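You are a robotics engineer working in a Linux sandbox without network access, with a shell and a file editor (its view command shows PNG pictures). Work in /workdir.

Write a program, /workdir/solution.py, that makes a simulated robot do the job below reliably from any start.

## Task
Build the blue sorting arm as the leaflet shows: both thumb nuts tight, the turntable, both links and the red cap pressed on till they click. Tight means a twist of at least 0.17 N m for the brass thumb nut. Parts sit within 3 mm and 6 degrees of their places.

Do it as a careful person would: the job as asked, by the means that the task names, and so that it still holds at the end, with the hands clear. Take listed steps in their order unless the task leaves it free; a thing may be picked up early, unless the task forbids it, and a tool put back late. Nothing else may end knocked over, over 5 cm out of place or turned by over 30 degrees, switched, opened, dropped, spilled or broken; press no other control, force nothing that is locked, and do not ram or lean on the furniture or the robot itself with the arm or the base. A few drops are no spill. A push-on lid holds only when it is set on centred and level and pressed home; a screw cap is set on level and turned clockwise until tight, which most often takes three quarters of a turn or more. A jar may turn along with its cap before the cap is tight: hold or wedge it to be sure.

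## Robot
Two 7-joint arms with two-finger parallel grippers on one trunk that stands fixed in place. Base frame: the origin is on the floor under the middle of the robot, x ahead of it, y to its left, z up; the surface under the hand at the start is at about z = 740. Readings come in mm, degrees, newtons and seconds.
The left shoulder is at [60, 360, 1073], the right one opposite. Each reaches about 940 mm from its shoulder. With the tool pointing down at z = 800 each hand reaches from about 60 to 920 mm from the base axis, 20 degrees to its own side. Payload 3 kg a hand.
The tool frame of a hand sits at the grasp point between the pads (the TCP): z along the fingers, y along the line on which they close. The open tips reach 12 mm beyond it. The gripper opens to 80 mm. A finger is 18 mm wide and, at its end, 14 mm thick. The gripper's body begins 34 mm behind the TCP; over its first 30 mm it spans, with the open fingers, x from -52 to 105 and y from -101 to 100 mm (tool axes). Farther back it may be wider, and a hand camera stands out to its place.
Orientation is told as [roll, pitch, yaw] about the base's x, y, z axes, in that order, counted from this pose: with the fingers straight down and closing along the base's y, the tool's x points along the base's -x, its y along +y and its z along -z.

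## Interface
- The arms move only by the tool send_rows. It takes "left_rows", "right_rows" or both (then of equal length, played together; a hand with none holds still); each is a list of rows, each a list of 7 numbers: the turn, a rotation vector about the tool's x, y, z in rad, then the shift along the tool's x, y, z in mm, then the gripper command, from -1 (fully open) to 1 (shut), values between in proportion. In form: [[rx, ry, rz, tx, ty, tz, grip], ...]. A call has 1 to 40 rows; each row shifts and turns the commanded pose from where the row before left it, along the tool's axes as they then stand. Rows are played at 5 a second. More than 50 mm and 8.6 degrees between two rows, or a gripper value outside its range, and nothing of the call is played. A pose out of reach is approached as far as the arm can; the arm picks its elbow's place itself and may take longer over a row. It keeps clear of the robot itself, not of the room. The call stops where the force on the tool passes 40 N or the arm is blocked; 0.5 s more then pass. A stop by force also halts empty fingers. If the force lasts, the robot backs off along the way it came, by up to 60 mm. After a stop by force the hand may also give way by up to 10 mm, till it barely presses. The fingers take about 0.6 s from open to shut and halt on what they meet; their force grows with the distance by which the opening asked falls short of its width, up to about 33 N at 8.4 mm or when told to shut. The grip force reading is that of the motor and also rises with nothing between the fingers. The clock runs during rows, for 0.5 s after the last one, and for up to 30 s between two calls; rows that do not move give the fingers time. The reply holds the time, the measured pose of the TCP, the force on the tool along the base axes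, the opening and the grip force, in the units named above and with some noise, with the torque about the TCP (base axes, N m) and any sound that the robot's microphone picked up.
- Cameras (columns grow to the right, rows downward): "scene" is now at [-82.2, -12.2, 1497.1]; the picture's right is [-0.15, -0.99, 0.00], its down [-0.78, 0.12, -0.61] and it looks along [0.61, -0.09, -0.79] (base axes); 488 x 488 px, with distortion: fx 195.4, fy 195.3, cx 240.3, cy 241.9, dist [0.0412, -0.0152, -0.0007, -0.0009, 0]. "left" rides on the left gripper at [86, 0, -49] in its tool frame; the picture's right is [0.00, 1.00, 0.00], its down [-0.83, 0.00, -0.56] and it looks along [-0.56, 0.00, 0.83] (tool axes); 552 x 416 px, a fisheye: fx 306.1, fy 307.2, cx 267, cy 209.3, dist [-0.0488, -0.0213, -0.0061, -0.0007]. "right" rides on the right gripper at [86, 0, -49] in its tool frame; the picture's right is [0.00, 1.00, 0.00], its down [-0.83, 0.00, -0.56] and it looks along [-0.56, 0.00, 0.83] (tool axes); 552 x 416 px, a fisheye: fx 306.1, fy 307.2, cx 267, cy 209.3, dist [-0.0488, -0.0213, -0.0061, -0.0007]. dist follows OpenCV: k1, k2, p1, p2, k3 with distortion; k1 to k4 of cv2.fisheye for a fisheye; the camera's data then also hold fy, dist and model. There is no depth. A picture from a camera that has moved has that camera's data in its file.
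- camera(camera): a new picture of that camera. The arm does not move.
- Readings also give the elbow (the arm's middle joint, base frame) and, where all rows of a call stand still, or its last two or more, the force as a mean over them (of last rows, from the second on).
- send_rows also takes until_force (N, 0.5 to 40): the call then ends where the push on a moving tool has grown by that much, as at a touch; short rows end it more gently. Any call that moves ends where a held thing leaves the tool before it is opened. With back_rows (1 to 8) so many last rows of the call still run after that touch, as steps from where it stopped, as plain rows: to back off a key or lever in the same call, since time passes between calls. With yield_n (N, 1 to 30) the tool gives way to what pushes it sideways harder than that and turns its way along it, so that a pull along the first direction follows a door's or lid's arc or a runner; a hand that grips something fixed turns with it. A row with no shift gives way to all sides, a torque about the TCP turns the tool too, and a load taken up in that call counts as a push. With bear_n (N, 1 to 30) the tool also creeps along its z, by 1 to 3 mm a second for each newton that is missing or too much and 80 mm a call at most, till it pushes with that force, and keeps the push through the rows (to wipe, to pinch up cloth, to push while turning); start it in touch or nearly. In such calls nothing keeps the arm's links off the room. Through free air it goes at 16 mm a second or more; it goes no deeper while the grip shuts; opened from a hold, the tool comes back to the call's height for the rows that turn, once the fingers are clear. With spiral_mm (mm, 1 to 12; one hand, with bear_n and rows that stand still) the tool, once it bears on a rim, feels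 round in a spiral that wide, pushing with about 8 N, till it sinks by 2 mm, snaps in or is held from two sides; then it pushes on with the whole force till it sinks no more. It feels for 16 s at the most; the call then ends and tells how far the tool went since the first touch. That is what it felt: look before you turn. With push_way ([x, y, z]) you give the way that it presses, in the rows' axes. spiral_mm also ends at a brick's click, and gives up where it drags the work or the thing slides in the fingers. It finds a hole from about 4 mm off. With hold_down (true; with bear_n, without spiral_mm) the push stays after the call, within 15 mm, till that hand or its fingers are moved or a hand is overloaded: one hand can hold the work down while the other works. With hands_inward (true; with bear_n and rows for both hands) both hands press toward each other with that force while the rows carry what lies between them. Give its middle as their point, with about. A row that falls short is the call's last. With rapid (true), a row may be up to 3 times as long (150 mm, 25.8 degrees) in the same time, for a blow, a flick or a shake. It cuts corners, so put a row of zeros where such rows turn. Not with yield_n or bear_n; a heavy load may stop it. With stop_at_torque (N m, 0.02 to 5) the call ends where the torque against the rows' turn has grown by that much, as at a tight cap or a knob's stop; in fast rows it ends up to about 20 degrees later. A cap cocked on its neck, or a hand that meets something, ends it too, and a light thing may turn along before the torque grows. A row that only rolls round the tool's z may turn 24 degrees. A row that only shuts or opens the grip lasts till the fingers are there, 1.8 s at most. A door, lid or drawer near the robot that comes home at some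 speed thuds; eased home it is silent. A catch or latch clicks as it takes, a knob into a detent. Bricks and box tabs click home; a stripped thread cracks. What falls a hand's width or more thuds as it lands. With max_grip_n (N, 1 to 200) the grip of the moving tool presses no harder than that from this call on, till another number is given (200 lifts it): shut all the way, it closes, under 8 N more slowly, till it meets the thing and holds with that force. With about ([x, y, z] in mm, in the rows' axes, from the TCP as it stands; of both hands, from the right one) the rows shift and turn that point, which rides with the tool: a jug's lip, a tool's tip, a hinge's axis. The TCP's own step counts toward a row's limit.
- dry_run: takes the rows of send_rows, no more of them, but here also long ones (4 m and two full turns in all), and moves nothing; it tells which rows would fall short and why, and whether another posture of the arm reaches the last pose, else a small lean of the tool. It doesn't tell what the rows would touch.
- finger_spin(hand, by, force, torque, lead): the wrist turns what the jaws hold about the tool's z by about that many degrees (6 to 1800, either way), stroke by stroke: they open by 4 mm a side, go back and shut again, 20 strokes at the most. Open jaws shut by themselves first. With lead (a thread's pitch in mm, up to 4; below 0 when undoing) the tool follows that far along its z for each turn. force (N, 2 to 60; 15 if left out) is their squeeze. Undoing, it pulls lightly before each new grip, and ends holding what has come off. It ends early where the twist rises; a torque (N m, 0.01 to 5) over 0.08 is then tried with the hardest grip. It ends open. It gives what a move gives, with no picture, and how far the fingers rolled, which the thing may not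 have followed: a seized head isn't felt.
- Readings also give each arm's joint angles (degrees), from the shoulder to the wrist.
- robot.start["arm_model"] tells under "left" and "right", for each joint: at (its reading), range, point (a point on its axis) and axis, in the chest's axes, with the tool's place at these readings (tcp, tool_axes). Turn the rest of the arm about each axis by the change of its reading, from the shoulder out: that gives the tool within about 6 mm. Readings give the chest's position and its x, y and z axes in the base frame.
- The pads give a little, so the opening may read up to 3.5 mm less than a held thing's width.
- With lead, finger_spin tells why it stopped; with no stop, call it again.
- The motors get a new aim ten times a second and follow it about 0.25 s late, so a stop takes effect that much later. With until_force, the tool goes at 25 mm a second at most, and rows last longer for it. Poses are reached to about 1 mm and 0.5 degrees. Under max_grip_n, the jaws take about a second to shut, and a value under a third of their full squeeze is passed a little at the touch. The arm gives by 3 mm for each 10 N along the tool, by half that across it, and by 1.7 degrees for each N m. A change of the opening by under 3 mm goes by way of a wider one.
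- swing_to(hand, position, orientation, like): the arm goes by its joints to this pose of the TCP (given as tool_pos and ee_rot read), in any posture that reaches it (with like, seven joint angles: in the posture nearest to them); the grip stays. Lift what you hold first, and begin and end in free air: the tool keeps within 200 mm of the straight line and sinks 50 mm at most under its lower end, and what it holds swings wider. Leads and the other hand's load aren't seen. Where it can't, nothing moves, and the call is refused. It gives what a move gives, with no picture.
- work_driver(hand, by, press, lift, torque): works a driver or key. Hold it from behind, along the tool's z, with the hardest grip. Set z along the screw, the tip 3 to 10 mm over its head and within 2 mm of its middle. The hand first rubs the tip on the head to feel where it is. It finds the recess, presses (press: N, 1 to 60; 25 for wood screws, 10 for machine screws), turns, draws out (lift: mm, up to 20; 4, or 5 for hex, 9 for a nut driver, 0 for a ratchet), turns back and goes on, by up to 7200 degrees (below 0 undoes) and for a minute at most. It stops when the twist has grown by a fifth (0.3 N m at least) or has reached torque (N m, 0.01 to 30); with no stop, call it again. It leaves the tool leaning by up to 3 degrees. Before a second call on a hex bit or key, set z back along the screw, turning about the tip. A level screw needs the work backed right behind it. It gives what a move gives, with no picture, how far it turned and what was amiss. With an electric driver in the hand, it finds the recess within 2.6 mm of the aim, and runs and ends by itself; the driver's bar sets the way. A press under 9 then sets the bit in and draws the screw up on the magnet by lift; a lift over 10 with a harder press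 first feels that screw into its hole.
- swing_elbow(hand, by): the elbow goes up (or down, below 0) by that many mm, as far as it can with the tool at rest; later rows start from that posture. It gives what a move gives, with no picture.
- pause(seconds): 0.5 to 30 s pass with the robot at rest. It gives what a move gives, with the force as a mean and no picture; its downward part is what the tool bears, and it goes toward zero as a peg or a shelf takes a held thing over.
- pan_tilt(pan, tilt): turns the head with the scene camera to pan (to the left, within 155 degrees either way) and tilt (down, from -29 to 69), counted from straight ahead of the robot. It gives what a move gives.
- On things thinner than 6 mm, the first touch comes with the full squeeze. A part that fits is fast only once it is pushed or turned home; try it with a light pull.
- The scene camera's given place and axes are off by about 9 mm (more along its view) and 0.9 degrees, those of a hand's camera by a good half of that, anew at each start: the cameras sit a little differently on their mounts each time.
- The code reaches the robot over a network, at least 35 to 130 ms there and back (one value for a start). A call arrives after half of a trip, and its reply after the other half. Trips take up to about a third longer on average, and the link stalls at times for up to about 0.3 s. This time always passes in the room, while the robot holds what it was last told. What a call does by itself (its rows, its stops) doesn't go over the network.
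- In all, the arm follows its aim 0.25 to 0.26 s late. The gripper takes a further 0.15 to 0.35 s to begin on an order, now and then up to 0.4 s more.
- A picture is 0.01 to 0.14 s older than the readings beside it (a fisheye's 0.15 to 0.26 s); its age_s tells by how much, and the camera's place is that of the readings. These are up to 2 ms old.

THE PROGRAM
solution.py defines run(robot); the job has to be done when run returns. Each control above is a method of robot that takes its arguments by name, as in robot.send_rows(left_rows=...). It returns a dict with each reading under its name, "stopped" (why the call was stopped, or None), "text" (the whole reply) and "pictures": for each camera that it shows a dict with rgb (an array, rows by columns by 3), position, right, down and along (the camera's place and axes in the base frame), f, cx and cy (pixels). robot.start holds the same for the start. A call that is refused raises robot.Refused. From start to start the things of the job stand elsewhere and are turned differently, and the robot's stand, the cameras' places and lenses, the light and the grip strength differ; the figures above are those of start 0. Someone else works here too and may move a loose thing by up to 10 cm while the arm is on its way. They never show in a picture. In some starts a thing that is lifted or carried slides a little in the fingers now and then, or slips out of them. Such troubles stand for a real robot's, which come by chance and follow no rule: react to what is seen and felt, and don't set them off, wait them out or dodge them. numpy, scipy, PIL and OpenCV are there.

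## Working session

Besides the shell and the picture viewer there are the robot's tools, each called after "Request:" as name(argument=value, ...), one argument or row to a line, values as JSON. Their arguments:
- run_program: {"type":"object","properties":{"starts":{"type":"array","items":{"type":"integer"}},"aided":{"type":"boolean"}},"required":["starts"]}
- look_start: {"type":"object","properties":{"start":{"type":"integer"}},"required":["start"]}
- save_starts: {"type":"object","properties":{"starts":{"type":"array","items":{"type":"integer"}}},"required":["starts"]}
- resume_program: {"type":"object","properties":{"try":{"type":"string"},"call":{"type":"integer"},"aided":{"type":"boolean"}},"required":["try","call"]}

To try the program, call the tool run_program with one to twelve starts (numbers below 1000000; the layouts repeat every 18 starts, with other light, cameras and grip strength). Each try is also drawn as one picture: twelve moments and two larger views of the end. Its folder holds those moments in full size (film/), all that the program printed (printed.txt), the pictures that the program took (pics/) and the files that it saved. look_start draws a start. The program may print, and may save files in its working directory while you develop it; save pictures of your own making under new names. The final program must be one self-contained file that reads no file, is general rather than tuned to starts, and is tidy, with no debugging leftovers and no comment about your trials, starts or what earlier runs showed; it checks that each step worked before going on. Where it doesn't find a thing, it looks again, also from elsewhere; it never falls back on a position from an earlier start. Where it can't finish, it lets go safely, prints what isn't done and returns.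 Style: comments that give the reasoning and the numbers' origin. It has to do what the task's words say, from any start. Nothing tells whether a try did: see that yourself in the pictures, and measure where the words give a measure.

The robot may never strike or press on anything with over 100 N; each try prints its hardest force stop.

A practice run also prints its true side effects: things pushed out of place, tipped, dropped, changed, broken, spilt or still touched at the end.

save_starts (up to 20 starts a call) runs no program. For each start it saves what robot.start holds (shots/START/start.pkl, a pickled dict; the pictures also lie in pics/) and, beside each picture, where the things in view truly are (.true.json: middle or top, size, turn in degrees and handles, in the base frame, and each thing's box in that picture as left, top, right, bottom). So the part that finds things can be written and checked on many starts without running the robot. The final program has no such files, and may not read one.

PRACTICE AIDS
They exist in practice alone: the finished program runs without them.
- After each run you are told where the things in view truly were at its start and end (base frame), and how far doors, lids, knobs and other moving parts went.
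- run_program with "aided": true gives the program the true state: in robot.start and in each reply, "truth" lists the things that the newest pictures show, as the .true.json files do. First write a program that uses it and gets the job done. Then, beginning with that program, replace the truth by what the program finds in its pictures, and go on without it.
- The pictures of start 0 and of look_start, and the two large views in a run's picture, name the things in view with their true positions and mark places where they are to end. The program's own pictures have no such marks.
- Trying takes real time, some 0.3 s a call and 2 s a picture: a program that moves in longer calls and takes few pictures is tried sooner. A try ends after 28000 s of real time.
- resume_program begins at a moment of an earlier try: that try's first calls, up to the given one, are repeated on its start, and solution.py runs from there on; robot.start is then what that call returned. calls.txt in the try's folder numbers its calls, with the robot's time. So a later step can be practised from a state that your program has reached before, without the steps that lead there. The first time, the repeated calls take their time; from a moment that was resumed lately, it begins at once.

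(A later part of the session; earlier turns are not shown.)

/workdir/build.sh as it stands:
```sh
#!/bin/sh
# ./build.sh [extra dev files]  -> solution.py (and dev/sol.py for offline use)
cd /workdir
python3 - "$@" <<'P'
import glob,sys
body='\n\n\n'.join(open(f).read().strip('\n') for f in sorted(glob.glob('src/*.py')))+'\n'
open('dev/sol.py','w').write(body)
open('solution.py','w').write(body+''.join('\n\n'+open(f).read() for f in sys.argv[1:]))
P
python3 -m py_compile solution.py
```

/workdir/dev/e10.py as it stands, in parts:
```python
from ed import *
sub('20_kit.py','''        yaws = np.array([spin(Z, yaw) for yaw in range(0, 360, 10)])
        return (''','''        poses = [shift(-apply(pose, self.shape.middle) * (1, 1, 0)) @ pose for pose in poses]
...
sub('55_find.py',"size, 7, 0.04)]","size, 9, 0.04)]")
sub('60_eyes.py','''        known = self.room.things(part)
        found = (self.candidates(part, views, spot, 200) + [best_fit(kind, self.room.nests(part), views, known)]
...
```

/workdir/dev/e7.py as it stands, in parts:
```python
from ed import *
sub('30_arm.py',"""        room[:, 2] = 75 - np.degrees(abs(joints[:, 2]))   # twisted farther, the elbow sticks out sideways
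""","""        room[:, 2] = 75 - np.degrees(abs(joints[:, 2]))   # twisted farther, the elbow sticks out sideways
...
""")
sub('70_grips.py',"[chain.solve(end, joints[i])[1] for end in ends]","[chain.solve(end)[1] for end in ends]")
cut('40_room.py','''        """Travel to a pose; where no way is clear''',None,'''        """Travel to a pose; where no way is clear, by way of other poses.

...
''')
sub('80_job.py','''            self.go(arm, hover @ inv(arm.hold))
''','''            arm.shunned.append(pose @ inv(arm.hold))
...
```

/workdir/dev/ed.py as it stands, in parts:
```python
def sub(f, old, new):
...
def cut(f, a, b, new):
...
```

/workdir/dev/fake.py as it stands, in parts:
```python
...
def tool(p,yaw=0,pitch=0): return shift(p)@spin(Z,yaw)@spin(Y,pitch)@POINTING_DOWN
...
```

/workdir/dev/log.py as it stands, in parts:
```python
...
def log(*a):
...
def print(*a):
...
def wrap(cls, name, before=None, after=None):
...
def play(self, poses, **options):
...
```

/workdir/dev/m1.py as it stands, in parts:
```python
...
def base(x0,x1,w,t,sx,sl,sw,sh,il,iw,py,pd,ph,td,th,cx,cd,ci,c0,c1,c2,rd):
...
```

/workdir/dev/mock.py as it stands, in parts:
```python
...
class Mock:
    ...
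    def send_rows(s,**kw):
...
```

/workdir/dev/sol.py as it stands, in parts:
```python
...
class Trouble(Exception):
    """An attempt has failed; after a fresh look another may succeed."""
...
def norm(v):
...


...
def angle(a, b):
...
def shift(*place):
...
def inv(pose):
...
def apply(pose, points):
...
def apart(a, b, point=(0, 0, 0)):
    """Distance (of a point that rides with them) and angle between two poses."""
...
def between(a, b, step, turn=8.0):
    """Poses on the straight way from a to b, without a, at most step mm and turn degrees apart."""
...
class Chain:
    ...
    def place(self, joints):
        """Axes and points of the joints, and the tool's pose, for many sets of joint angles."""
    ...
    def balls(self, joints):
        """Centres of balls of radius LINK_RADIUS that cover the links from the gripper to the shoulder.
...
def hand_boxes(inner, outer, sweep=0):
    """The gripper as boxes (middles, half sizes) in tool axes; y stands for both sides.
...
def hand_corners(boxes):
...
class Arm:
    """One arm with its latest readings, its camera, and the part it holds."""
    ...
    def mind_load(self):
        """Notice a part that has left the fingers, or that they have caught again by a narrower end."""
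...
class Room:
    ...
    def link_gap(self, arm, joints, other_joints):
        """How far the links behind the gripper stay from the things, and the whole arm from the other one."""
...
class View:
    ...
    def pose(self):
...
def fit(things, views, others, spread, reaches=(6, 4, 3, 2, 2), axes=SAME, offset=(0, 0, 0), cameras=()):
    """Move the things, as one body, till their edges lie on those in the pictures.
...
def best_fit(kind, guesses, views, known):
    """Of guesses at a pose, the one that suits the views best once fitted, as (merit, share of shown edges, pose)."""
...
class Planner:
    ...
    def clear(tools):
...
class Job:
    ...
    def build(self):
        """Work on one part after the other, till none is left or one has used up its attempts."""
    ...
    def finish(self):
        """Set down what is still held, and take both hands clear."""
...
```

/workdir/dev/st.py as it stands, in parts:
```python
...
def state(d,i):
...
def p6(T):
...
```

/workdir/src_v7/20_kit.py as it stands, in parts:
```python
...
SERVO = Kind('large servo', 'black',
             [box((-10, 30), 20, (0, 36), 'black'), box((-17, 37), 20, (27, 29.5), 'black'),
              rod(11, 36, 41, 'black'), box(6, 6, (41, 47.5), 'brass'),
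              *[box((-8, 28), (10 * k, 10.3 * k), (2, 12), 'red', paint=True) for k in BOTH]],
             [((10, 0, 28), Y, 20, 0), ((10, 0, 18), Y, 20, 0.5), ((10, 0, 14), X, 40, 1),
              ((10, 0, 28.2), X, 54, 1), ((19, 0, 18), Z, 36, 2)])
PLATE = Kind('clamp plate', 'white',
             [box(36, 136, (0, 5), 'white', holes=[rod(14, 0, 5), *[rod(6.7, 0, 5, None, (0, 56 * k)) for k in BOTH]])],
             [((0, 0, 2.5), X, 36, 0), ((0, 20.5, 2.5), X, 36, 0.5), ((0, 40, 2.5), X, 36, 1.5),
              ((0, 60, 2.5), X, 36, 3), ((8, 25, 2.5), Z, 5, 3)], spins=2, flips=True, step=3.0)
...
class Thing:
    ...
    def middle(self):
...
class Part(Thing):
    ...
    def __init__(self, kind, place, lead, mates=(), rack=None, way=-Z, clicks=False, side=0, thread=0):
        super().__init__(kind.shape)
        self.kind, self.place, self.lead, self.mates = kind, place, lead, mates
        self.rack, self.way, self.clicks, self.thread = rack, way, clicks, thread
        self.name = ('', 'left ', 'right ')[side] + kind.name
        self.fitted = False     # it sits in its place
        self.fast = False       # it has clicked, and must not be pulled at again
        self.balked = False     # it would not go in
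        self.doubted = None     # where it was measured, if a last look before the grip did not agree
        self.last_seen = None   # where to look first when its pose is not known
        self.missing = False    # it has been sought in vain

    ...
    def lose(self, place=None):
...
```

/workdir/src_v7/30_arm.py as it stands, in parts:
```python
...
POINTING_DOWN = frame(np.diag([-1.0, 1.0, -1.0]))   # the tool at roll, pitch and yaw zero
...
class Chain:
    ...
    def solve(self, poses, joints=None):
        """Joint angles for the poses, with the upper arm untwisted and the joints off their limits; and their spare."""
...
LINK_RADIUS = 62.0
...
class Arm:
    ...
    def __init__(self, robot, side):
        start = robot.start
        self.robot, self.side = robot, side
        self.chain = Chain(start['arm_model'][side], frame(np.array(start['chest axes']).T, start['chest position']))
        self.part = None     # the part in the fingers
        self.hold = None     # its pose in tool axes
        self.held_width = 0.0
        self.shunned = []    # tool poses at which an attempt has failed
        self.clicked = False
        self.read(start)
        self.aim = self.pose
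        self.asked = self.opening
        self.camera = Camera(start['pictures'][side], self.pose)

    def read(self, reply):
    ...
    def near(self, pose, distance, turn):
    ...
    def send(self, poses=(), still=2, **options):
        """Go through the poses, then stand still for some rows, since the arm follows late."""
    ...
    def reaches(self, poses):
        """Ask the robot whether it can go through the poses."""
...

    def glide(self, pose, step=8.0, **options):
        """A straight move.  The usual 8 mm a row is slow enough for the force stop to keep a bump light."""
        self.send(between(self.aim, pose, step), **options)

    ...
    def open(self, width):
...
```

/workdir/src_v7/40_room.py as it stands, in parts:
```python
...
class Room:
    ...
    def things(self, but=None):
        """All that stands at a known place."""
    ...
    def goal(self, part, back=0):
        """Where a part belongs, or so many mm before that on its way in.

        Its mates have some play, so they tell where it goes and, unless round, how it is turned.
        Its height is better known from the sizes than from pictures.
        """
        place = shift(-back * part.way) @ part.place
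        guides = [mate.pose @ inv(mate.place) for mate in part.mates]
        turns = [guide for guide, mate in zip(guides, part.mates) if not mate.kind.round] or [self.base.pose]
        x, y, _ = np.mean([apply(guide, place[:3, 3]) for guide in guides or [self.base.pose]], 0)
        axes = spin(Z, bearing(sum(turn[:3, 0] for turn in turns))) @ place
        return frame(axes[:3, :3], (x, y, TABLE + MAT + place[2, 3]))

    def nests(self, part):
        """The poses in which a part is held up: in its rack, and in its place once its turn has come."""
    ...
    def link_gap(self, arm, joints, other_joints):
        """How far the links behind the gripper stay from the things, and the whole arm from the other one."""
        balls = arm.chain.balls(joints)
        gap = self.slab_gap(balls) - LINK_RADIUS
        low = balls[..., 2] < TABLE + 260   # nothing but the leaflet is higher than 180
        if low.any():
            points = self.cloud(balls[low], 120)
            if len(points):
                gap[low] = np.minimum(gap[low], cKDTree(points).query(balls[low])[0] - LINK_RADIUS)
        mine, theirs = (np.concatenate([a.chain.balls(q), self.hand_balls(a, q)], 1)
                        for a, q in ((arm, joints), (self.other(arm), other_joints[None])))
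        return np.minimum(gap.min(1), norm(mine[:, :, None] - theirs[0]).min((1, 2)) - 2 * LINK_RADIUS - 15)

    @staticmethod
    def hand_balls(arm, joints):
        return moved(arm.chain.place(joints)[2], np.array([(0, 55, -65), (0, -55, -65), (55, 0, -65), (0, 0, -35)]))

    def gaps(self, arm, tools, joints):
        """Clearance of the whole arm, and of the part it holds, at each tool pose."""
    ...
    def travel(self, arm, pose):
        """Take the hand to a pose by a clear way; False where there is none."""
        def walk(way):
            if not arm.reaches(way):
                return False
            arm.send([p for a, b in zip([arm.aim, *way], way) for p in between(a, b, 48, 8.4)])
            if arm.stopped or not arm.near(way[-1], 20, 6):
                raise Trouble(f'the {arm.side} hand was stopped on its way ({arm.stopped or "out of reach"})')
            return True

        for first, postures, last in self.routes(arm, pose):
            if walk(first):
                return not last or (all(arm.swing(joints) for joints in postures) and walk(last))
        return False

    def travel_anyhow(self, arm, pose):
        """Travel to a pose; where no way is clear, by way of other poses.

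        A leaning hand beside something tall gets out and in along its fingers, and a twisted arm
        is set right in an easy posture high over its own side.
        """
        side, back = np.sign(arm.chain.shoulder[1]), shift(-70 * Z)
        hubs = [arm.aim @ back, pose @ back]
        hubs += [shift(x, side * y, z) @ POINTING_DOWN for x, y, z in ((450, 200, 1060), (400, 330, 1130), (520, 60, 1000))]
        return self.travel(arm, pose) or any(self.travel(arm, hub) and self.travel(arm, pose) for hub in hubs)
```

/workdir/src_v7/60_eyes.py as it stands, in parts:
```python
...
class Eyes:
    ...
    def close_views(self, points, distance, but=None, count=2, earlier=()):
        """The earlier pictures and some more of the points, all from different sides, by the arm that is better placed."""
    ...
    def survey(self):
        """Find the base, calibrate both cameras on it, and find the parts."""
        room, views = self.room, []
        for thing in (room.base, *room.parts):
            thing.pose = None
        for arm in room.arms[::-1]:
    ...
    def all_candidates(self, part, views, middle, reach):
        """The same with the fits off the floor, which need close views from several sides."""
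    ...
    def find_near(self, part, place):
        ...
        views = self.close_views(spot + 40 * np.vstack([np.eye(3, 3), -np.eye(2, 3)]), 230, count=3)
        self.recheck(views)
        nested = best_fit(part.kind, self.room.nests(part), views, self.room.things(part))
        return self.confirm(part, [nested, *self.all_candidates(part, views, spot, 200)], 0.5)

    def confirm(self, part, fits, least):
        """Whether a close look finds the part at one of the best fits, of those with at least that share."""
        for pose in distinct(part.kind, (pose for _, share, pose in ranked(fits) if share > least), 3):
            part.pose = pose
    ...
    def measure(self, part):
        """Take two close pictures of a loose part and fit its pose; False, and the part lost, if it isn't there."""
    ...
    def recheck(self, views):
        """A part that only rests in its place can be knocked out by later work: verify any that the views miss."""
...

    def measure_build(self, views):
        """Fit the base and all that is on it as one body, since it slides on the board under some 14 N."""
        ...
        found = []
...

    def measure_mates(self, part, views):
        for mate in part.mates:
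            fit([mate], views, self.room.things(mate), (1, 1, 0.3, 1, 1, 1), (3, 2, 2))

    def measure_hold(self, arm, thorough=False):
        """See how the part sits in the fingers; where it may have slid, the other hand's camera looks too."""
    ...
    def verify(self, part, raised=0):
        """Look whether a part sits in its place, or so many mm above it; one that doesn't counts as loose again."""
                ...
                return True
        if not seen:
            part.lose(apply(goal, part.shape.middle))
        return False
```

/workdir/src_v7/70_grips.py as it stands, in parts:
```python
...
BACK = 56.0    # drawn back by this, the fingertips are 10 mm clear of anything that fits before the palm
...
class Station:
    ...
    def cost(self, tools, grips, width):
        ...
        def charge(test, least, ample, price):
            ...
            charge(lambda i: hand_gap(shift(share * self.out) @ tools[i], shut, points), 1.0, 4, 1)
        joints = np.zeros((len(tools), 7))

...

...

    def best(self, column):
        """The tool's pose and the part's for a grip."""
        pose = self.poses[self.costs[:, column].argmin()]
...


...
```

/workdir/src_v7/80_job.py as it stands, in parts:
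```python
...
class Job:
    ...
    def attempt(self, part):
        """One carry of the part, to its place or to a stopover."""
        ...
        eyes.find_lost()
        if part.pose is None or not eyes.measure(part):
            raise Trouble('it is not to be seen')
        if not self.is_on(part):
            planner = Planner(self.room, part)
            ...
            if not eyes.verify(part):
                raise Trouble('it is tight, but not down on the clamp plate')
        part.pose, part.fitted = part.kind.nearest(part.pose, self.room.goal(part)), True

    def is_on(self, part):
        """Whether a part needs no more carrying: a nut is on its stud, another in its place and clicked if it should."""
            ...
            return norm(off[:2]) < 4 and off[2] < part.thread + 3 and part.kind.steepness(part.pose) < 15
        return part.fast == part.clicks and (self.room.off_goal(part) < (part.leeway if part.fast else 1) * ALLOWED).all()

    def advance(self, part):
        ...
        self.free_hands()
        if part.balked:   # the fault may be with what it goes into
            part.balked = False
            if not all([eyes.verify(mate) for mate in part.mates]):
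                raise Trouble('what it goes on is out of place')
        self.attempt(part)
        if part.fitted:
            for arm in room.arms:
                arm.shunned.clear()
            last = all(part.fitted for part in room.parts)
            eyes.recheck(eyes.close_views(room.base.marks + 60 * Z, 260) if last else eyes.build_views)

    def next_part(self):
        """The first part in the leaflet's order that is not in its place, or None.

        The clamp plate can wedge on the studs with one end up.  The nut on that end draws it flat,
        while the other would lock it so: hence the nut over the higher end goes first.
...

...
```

```bash
cd /workdir/dev; export OMP_NUM_THREADS=1 OPENBLAS_NUM_THREADS=1; cat > b3.py <<'E'
from st import *
np.set_printoptions(suppress=True,precision=0,linewidth=200)
for d,i in (('037_start75',87),('037_start75',90),('037_start75',95),('037_start75',101)):
    job,SS=state(d,i); a=job.room.arms[1]
    print(d,i,p6(a.pose),'z',a.pose[:3,2].round(2)*100,'x',a.pose[:3,0].round(2)*100,np.degrees(a.joints))
    print(' hand', apply(a.pose,hand_corners(hand_boxes(56,56))).min(0),apply(a.pose,hand_corners(hand_boxes(56,56))).max(0))
    print(a.chain.balls(a.joints[None])[0].T)
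    print(' gap',job.room.link_gap(a,a.joints[None],job.room.arms[0].joints))
job,SS=state('037_start79',49); a=job.room.arms[1]; b=job.room.arms[0]
for q in ([22,-49,-22,148,-17,80,5],[76,54,1,74,-27,61,-31]):
    q=np.radians(q); print(a.chain.place(q[None])[2][0][:3,3]); print(a.chain.balls(q[None])[0].T); print(job.room.link_gap(a,q[None],b.joints))
print(p6(b.pose)); print(b.chain.balls(b.joints[None])[0].T)
E
python3 b3.py; cd ..; ls runs/037_start75/pics | sed -n '170,200p'; awk '/== right thumb nut/{f=1} f{print} /take /{if(f)exit}' runs/037_start73/log.txt | cut -c1-170
```

```text
037_start75 87 [ 650. -424.  855.  179.   67. -151.] z [ 80.  46. -39.] x [-34. -19. -92.] [ -10.   26.   -4.  129.  124.   52. -156.]
 hand [ 509. -564.  772.] [ 685. -346.  939.]
[[ 561.  507.  455.  535.  483.  495.  456.  418.  380.  342.  304.  266.  215.  163.  111.]
 [-476. -508. -538. -522. -506. -473. -462. -450. -439. -427. -416. -404. -393. -382. -371.]
 [ 899.  926.  951. 1036. 1107. 1010. 1062. 1114. 1166. 1218. 1270. 1322. 1260. 1198. 1135.]]
 gap [30.]
037_start75 90 [ 545. -481.  908.  179.   67. -151.] z [ 79.  47. -39.] x [-34. -19. -92.] [ -17.    9.  -11.  146.  110.   57. -153.]
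 hand [ 404. -621.  824.] [ 581. -404.  992.]
[[ 457.  403.  352.  429.  382.  388.  353.  318.  284.  249.  214.  180.  150.  120.   90.]
 [-534. -566. -597. -575. -548. -529. -510. -490. -470. -451. -431. -412. -399. -386. -373.]
 [ 951.  978. 1003. 1089. 1160. 1061. 1113. 1165. 1216. 1268. 1320. 1372. 1297. 1223. 1148.]]
 gap [-29.]
037_start75 95 [ 529. -478.  915.  179.   67. -150.] z [ 78.  48. -39.] x [-34. -20. -92.] [ -17.    6.  -11.  148.  108.   58. -152.]
 hand [ 387. -619.  832.] [ 566. -402.  999.]
[[ 442.  389.  338.  415.  367.  373.  338.  303.  268.  233.  199.  164.  138.  112.   86.]
 [-532. -565. -596. -573. -546. -528. -508. -488. -468. -448. -428. -409. -396. -384. -372.]
 [ 959.  985. 1011. 1097. 1168. 1068. 1120. 1172. 1223. 1275. 1327. 1379. 1302. 1226. 1149.]]
 gap [-28.]
037_start75 101 [ 507. -463.  925.  176.   68. -149.] z [ 75.  54. -38.] x [-33. -20. -92.] [ -18.    2.  -12.  152.  102.   60. -151.]
 hand [ 364. -606.  841.] [ 550. -393. 1009.]
[[ 423.  372.  324.  397.  349.  352.  318.  283.  248.  213.  178.  143.  122.  102.   81.]
 [-524. -561. -596. -567. -539. -525. -505. -485. -465. -444. -424. -404. -393. -382. -371.]
 [ 968.  993. 1018. 1105. 1176. 1076. 1128. 1179. 1231. 1282. 1334. 1385. 1307. 1229. 1151.]]
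 gap [-28.]
[ 371. -397. 1136.]
[[ 372.  373.  374.  275.  185.  287.  222.  157.   92.   27.  -38. -103.  -62.  -21.   19.]
 [-397. -396. -396. -345. -356. -412. -420. -428. -436. -443. -451. -459. -434. -409. -385.]
 [1248. 1316. 1381. 1344. 1343. 1344. 1343. 1342. 1341. 1340. 1339. 1338. 1272. 1205. 1139.]]
[59.]
[285. 328. 813.]
[[ 245.  221.  199.  148.  130.  212.  198.  185.  172.  159.  145.  132.  114.   96.   78.]
 [ 349.  361.  373.  276.  197.  280.  223.  165.  108.   50.   -7.  -64. -138. -212. -286.]
 [ 916.  979. 1038.  997. 1036. 1020. 1049. 1078. 1106. 1135. 1163. 1192. 1162. 1132. 1103.]]
[-100.]
[ 368.  342.  808. -180.  -20.  160.]
[[ 404.  426.  446.  337.  296.  354.  323.  293.  263.  232.  202.  172.  144.  116.   88.]
 [ 330.  323.  315.  272.  276.  338.  341.  344.  347.  350.  353.  356.  357.  358.  359.]
 [ 913.  977. 1038. 1029. 1109. 1032. 1090. 1148. 1206. 1264. 1322. 1379. 1303. 1226. 1149.]]
513_left.png
516_left.json
516_left.png
519_left.json
519_left.png
522_left.json
522_left.png
527_right.json
527_right.png
543_right.json
543_right.png
546_left.json
546_left.png
549_right.json
549_right.png
552_right.json
552_right.png
555_right.json
555_right.png
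558_right.json
558_right.png
561_right.json
561_right.png
564_right.json
564_right.png
567_right.json
567_right.png
571_right.json
571_right.png
574_right.json
574_right.png
[ 624.2] == right thumb nut #272
[ 629.9]   measure v52 right thumb nut False 0.51 None 
[ 629.9] PRINT right thumb nut: it is not to be seen
[ 629.9] == right thumb nut #278
[ 629.9]   find [('right thumb nut', array([467.9,  17.1, 755. ]))]
[ 659.6]   measure v57 right thumb nut True 0.72 [ 500.9   69.5  748.5    0.     0.  -160.2] 
[ 664.0]   measure v59 right thumb nut True 0.78 [501.3  69.7 747.7   0.    0.9 165.7] 
[ 664.0]   take left w 24.5 tcp [-0.   0.  15.4] tilt 1 yaw -74 cost 0.9 home
```

View /workdir/runs/037_start75/film/11_1204s.png

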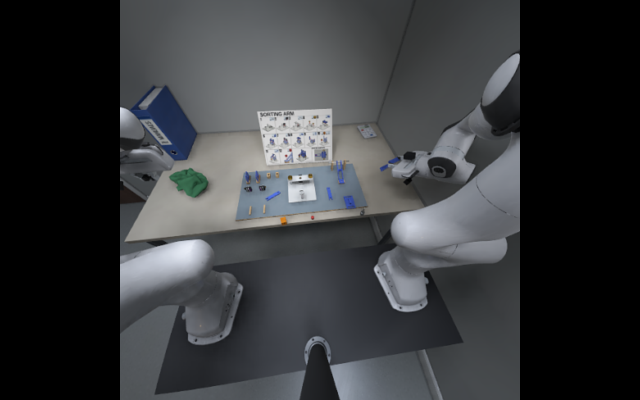

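```bash
cd /workdir/dev; cat ed.py; cat > e11.py <<'E'
from ed import *
# --- arms: bumps
sub('30_arm.py','''        self.shunned = []    # tool poses at which an attempt has failed
''','''        self.shunned = []    # tool poses at which an attempt has failed
        self.bumps = []      # postures in which the arm was blocked by something unknown
''')
sub('40_room.py','''        guides = [mate.pose @ inv(mate.place) for mate in part.mates]
        turns = [guide for guide, mate in zip(guides, part.mates) if not mate.kind.round] or [self.base.pose]
''','''        mates = [mate for mate in part.mates if mate.fitted]
        guides = [mate.pose @ inv(mate.place) for mate in mates]
        turns = [guide for guide, mate in zip(guides, mates) if not mate.kind.round] or [self.base.pose]
''')
cut('40_room.py','''        mine, theirs = (np.concatenate(''','''    @staticmethod
    def hand_balls''','''        for bump in arm.bumps:
            gap = np.minimum(gap, norm(balls - arm.chain.balls(bump[None])).max(1, keepdims=True) - 20)
        other = self.other(arm)
        mine, theirs = (np.concatenate([a.chain.balls(q), self.hand_balls(a, q)], 1)
                        for a, q in ((arm, joints), (other, other_joints[None])))
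        theirs = np.vstack([theirs[0], other.chain.shoulder - np.outer((0, 80, 160, 240), Z)])   # with its column
        return np.minimum(gap.min(1), norm(mine[:, :, None] - theirs).min((1, 2)) - 2 * LINK_RADIUS - 15)

''')
cut('40_room.py','''        def walk(way):''','''        for first, postures, last in self.routes''','''        def walk(way):
            if not arm.reaches(way):
                return False
            trail = [arm.aim, *way]
            arm.walk(way)
            if not arm.stopped and arm.near(way[-1], 20, 6):
                return True
            why = arm.stopped or 'out of reach'
            arm.bumps.append(arm.joints)
            reached = np.argmin([np.dot(apart(arm.pose, p), (1, 5)) for p in trail])
            arm.walk(trail[:max(reached, 1)][:-4:-1])   # three rows back the way it came
            raise Trouble(f'the {arm.side} hand was stopped on its way ({why})')

''')
s=open('/workdir/src/40_room.py').read()
s=s[:s.index('    def travel_anyhow')]+'''    def travel_anyhow(self, arm, pose):
        """Travel to a pose; where no way is clear, by way of other poses.

        A leaning hand beside something tall gets out and in along its fingers, one by the wall
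        goes toward the middle, and a twisted arm is set right in an easy posture over its own side.
        """
        side = np.sign(arm.chain.shoulder[1])

        def beside(tool):
            return [tool @ shift(-70 * Z), shift(0, -120 * side, 80) @ tool]

        def visit(hub):
            joints, spare = arm.chain.solve(hub[None])
            return spare[0] > 0 and self.gaps(arm, hub[None], joints)[0] > 8 and self.travel(arm, hub)

        def arrive():
            return self.travel(arm, pose) or any(visit(hub) and self.travel(arm, pose) for hub in beside(pose))

        easy = [shift(x, side * y, z) @ POINTING_DOWN for x, y, z in ((450, 200, 1060), (400, 330, 1130), (520, 60, 1000))]
        return arrive() or any(visit(hub) and arrive() for hub in beside(arm.aim) + easy)
'''
open('/workdir/src/40_room.py','w').write(s)
sub('30_arm.py','''    def glide(self''','''    def walk(self, poses):
        """Go through the poses in rows as long as the robot allows."""
        self.send([p for a, b in zip([self.aim, *poses], poses) for p in between(a, b, 48, 8.4)])

    def glide(self''')
# --- stations: links are checked at the drawn-back and lifted poses too
cut('70_grips.py','''        joints = np.zeros((len(tools), 7))''','''
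    def best(self''','''        joints = np.zeros((3, len(tools), 7))   # at the grip, drawn back from it, and with the part out

        def reach(i):
            joints[:, i], spares = zip(*map(chain.solve, (tools[i], tools[i] @ shift(-BACK * Z), shift(self.out) @ tools[i])))
            return np.min(spares, 0)

        charge(reach, 4, 25, 2)
        charge(lambda i: np.min([room.link_gap(self.arm, q[i], self.parked) for q in joints], 0), 8, 25, 1)
        return costs + 0.6 * ((joints[0, :, 6] - chain.middle[6]) / chain.span[6]) ** 2
''')
# --- eyes
sub('60_eyes.py','''        self.recheck(views)
        nested = best_fit(part.kind, self.room.nests(part), views, self.room.things(part))
        return self.confirm(part, [nested, *self.all_candidates(part, views, spot, 200)], 0.5)
''','''        nested = best_fit(part.kind, self.room.nests(part), views, self.room.things(part))
        found = self.confirm(part, [nested, *self.all_candidates(part, views, spot, 200)], 0.5)
        if found:   # only now, since it may hide others that are still in their places
            self.recheck(views)
        return found
''')
sub('60_eyes.py','''    def measure_build(self''','''    def inspect(self):
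        """Measure the build anew, and see that all is still on it."""
        views = self.build_views = self.close_views(self.room.base.marks + 60 * Z, 260)
        self.measure_build(views)
        self.recheck(views)

    def measure_build(self''')
sub('60_eyes.py','''        for mate in part.mates:
            fit([mate], views, self.room.things(mate), (1, 1, 0.3, 1, 1, 1), (3, 2, 2))
''','''        for mate in part.mates:
            if mate.fitted:
                fit([mate], views, self.room.things(mate), (1, 1, 0.3, 1, 1, 1), (3, 2, 2))
''')
sub('60_eyes.py','''        room, views = self.room, []
        part.fitted = False
''','''        room, views, sure = self.room, [], part.fitted and part.fast
        part.fitted = False
''')
sub('60_eyes.py','''        if not seen:
            part.lose(apply(goal, part.shape.middle))
        return False
''','''        if sure:   # it can't have come off, so the pictures mislead
            part.pose, part.fitted = goal, True
        elif not seen:
            part.lose(apply(goal, part.shape.middle))
        return sure
''')
sub('20_kit.py','''# it has clicked, and must not be pulled at again''','''# it has clicked or is clamped, and must not be pulled at again''')
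# --- job
sub('80_job.py','''        if part.pose is None or not eyes.measure(part):
            raise Trouble('it is not to be seen')
''','''        if part.pose is None:   # it may lie where another is wrongly taken to be
            eyes.inspect()
        if self.next_part() is not part:
            raise Trouble('an earlier part is out of place')
        if part.pose is None or not eyes.measure(part):
            raise Trouble('it is not to be seen')
''')
sub('80_job.py','''                raise Trouble('it is tight, but not down on the clamp plate')
''','''                raise Trouble('it is tight, but not down on the clamp plate')
            for other in self.room.parts:
                other.fast |= other is part or other.kind in (SERVO, PLATE)
''')
sub('80_job.py','''        return part.fast == part.clicks and''','''        return part.fast >= part.clicks and''')
cut('80_job.py','''        if part.balked:''','''    def next_part''','''        if part.balked:   # the fault may be with what it goes into
            part.balked = False
            eyes.inspect()
            for mate in part.mates:
                if mate.fitted:
                    eyes.verify(mate)
        self.attempt(part)
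        if part.fitted:
            for arm in room.arms:
                arm.shunned.clear()
            eyes.recheck(eyes.build_views)
            if not self.next_part():
                eyes.inspect()

''')
E
python3 e11.py && cd .. && ./build.sh && git diff --stat 2>/dev/null; diff -r src_v7 src | head -5; cat dev/mock.py
```

```text
def sub(f, old, new):
    f='/workdir/src/'+f if '/' not in f else f
    s = open(f).read()
    assert s.count(old) == 1, (f, old, s.count(old))
    open(f, 'w').write(s.replace(old, new))
def cut(f, a, b, new):
    f='/workdir/src/'+f if '/' not in f else f
    s = open(f).read(); assert s.count(a)==1,(f,a,s.count(a)); i = s.index(a); j = s.index(b, i) if b else len(s)
    open(f, 'w').write(s[:i] + new + s[j:])
diff -r src_v7/20_kit.py src/20_kit.py
234c234
<         self.fast = False       # it has clicked, and must not be pulled at again
---
>         self.fast = False       # it has clicked or is clamped, and must not be pulled at again
"""kinematic mock: runs the whole job with perfect vision. python3 mock.py N.."""
from p1 import *
import sol,traceback
np.set_printoptions(suppress=True,linewidth=200,precision=0)
class Refused(Exception): pass
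class Mock:
    Refused=Refused
    def __init__(s,n):
        s.start=Fake(n).start; s.arms={k:Arm(s,k) for k in('left','right')}; s.t=0; s.swings=0; s.calls=0; s.grip=None; s.q3=0; s.heard=None; s.spins=0
    def reply(s,stopped=None):
        s.calls+=1; r=dict(stopped=stopped,heard=s.heard,text='')
        for k,a in s.arms.items():
            r.update({k+'_tool_pos':a.pose[:3,3],k+'_ee_rot':Rotation.from_matrix((a.pose@POINTING_DOWN)[:3,:3]).as_euler('xyz',degrees=True),k+'_joint angles':np.degrees(a.joints),k+'_force':[0,0,0],k+'_ft_torque':[0,0,0],k+'_opening':a.opening})
        return r
    def path(s,kw):
        k='left' if 'left_rows' in kw else 'right'; a=s.arms[k]; rows=np.array(kw[k+'_rows']); assert len(rows)<=40
        P=[a.pose]
        for r in rows: P+=between(P[-1],P[-1]@twist(np.r_[r[3:6],r[:3]]),15,4)
        q=a.joints; Q=[]; c=a.chain
        for p in P:
            for _ in range(2): q=np.clip(c.follow([p],q)[0],c.middle-c.span,c.middle+c.span)
            Q.append(q)
        Q=np.array(Q)
        return a,rows,np.array(P),Q,norm(c.miss(np.array(P),c.place(Q)[2])).max()<.03
    def dry_run(s,**kw): s.calls+=1; return dict(text='every row is in reach' if s.path(kw)[4] else 'no')
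    def send_rows(s,**kw):
        a,rows,P,Q,ok=s.path(kw); assert norm(rows[:,3:6]).max()<=50 and np.degrees(norm(rows[:,:3])).max()<=8.6
        if not ok: print('      OUT OF REACH',traceback.extract_stack()[-5].name,np.degrees(Q[-1]))
        a.pose,a.joints=P[-1],Q[-1]; s.q3=max(s.q3,np.degrees(abs(Q[:,2]).max())); s.t+=.5+.2*len(rows)
        a.opening=max((1-rows[-1,6])*40,s.grip-.5 if s.grip and rows[-1,6]>.99 else 0)
        s.heard='snap' if {'press','push_on'}&{f.name for f in traceback.extract_stack()} else None
        return s.reply()
    def swing_to(s,hand,position,orientation,like):
        a=s.arms[hand]; a.pose=frame(Rotation.from_euler('xyz',orientation,degrees=True).as_matrix(),position)@POINTING_DOWN
        s.t+=.6+abs(like-np.degrees(a.joints)).max()/40; a.joints=np.radians(like); s.swings+=1; return s.reply()
    def finger_spin(s,**kw): s.spins+=1; return s.reply('torque asked for' if s.spins%3==0 else None)
def job_for(n,room0):
    r=Mock(n); job=Job(r); room=job.room
    for a,b in zip((room.base,room.board,room.racks,room.leaflet,*room.parts),(room0.base,room0.board,room0.racks,room0.leaflet,*room0.parts)):
        a.pose=b.pose; a.fitted=getattr(b,'fitted',False)
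    return r,job
Eyes.picture=lambda s,arm: (setattr(arm.robot,'pics',getattr(arm.robot,'pics',0)+1),View(np.full((40,200,3),100,np.uint8),arm.camera,arm.pose,[]))[1]
sol.slid=lambda part,gripped,*a:(.7,gripped); sol.fit=lambda *a,**k:None; sol.refine=lambda *a,**k:.8; sol.agreement=lambda *a,**k:(.8,500)
def measure(s,p):
    s.close_views(p.marks,130+p.shape.radius,p)
    if not hasattr(p,'seen'): p.seen=1
    elif p.bottom<TABLE+MAT+25 and s.room.off_goal(p)[0]>10 and not(p.rack is not None and apart(p.pose,s.room.board.pose@p.rack)[0]<3):
        p.pose=p.kind.levelled(p.pose); p.pose=p.kind.rolled(shift(0,0,s.room.floor(p.middle)-p.bottom)@p.pose)
    return True
Eyes.measure=measure
_take=Job.take
def take(s,p,c,out): c.arm.robot.grip=c.width; _take(s,p,c,out)
Job.take=take
def lower(s,arm,pose): arm.glide(pose@inv(arm.hold))
Job.lower=lower
def succeeds(what,action,*a):
    try: action(*a)
    except Trouble as e: print('   ',what,e); return False
    return True
sol.succeeds=succeeds
if __name__=='__main__':
  for n in map(int,sys.argv[1:]):
    r,job=job_for(n,setup(n)); t0=time.time(); e=job.eyes
    for arm in job.room.arms[::-1]:
        e.sweep(arm); own=[]
        while len(own)<4 and (v:=e.look(arm,job.room.base.marks+Z,200,own,job.room.base,60)): own.append(v)
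        if len(own)<4: print('    calib views',len(own))
    job.build(); job.finish()
    print('layout',n,'left',[p.name for p in job.room.parts if not p.fitted],'t %.0f calls %d pics %d swings %d q3 %.0f cpu %.0f'%(r.t,r.calls,r.pics,r.swings,r.q3,time.time()-t0),flush=True)
```

```bash
cd /workdir/dev; export OMP_NUM_THREADS=1 OPENBLAS_NUM_THREADS=1; cat > b4.py <<'E'
from st import *
def resume(d,i,held=None,width=None):
    job,SS=state(d,i); s=SS[i]
    for a,h in zip(job.room.arms,s['holds']):
        if h is not None:
            a.part=next(p for p in job.room.parts if p.name==held); a.hold=h; a.held_width=a.opening; a.asked=0; a.robot.grip=a.opening+.5
    t0=time.time()
    _take=Job.take
    def take(s,p,c,out):
        print('  take',p.name,c.arm.side,'tilt %.0f cost %.1f'%(angle(c.tool[:3,2],-Z),c.cost),'home' if c.berth.final else c.berth.poses[0][:3,3]); _take(s,p,c,out)
    Job.take=take
    job.build(); job.finish(); r=job.room.arms[0].robot
    Job.take=_take
    print(d,'left',[p.name for p in job.room.parts if not p.fitted],'t %.0f calls %d swings %d cpu %.0f'%(r.t,r.calls,r.swings,time.time()-t0),flush=True)
if sys.argv[1]=='a': resume('037_start75',88,'turntable')
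else: resume('037_start79',42)
E
(timeout 400 python3 b4.py a > /tmp/a.txt 2>&1 &); timeout 400 python3 b4.py b; sleep 20; cat /tmp/a.txt
```

```text
  take right thumb nut right tilt 15 cost 3.8 home
  take left thumb nut right tilt 44 cost 4.9 home
  take turntable left tilt 0 cost 2.4 home
  take right side plate left tilt 0 cost 0.7 home
  take left side plate left tilt 1 cost 0.4 home
  take right small servo left tilt 1 cost 2.2 home
  take left small servo left tilt 0 cost 2.2 home
  take bridge right tilt 1 cost 2.1 home
  take right link left tilt 0 cost 1.3 home
  take left link left tilt 0 cost 1.3 home
  take electromagnet right tilt 0 cost 0.7 home
  take wooden head right tilt 2 cost 0.1 home
  take forearm right tilt 1 cost 0.9 home
  take red cap left tilt 13 cost 8.5 [ 344. -135.  756.]
  take red cap left tilt 15 cost 7.7 home
037_start79 left [] t 625 calls 399 swings 8 cpu 31
  take turntable right tilt 52 cost 16.8 [ 549. -455.  739.]
  take turntable right tilt 0 cost 1.4 home
  take right side plate left tilt 1 cost 0.3 home
  take left side plate left tilt 1 cost 0.4 home
  take right small servo left tilt 1 cost 2.2 home
  take left small servo left tilt 2 cost 2.2 home
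  take bridge left tilt 1 cost 0.9 home
  take right link right tilt 15 cost 8.9 home
  take left link left tilt 15 cost 8.8 home
  take electromagnet left tilt 1 cost 1.1 home
  take wooden head right tilt 13 cost 5.8 home
  take forearm right tilt 1 cost 0.9 home
  take red cap left tilt 56 cost 7.1 [ 425. -192.  756.]
  take red cap left tilt 45 cost 7.1 [ 420. -195.  748.]
  take red cap left tilt 0 cost 1.8 home
037_start75 left [] t 648 calls 392 swings 9 cpu 45
```

```bash
cd /workdir/dev; export OMP_NUM_THREADS=1 OPENBLAS_NUM_THREADS=1; (timeout 560 python3 mock.py 0 1 2 3 4 5 6 7 8 > /tmp/a.txt 2>&1 &); timeout 560 python3 mock.py 9 10 11 12 13 14 15 16 17; sleep 15; cat /tmp/a.txt
```

```text
layout 9 left [] t 731 calls 461 pics 118 swings 8 q3 43 cpu 41
layout 10 left [] t 749 calls 483 pics 126 swings 4 q3 43 cpu 53
layout 11 left [] t 761 calls 467 pics 118 swings 8 q3 39 cpu 31
layout 12 left [] t 743 calls 468 pics 118 swings 8 q3 38 cpu 32
layout 13 left [] t 703 calls 451 pics 118 swings 7 q3 48 cpu 30
layout 14 left [] t 697 calls 447 pics 118 swings 6 q3 48 cpu 38
layout 15 left [] t 665 calls 437 pics 118 swings 4 q3 42 cpu 31
layout 16 left [] t 731 calls 477 pics 122 swings 11 q3 48 cpu 40
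layout 17 left [] t 695 calls 460 pics 118 swings 10 q3 48 cpu 37
layout 0 left [] t 739 calls 460 pics 118 swings 7 q3 48 cpu 31
layout 1 left [] t 758 calls 468 pics 118 swings 8 q3 44 cpu 30
layout 2 left [] t 691 calls 450 pics 118 swings 6 q3 45 cpu 28
layout 3 left [] t 711 calls 458 pics 118 swings 7 q3 47 cpu 32
layout 4 left [] t 734 calls 451 pics 118 swings 6 q3 44 cpu 28
layout 5 left [] t 700 calls 451 pics 122 swings 2 q3 48 cpu 42
layout 6 left [] t 701 calls 440 pics 118 swings 2 q3 48 cpu 32
layout 7 left [] t 784 calls 483 pics 126 swings 5 q3 47 cpu 77
layout 8 left [] t 681 calls 448 pics 118 swings 8 q3 43 cpu 29
```

```bash
cd /workdir; cat > dev/x6.py <<'E'
# practice: let parts go in mid-carry or over their goal, to exercise the recovery
RNG = np.random.default_rng(int.from_bytes(os.urandom(4), 'big'))
ARMED = [False]; TRIED = set()
def arm_drop(s, a, berths, thorough):
    ARMED[0] = a.part.name not in TRIED and RNG.random() < 0.2
    TRIED.add(a.part.name)
wrap(Job, 'bring', arm_drop)
_send = Arm.send
def send(self, poses=(), still=2, **options):
    if ARMED[0] and self.part and not options and len(poses) > 3:
        ARMED[0] = False
        n = min(len(poses), 36)
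        k = n if RNG.random() < 0.35 else int(RNG.integers(1, n + 1))
        way = ([*poses] + [poses[-1]] * 3)[:k + 3]
        rows = self.rows(way); key = self.side + '_rows'
        for row in rows[key][k - 1:]: row[6] = 1 - 2 * min(self.opening + 8, 80) / 80
        log('  DROP', self.part.name, 'row', k, 'of', len(poses), 'at', apply(way[k] @ self.hold, self.part.shape.middle))
        self.read(self.robot.send_rows(**rows)); self.aim = way[-1]
        self.play([self.aim] * 4); self.stopped = 'held thing left'; self.aim = self.pose
        return self.mind_load()
    return _send(self, poses, still, **options)
Arm.send = send
E
./build.sh dev/log.py dev/x6.py
```

```text
(no output)
```

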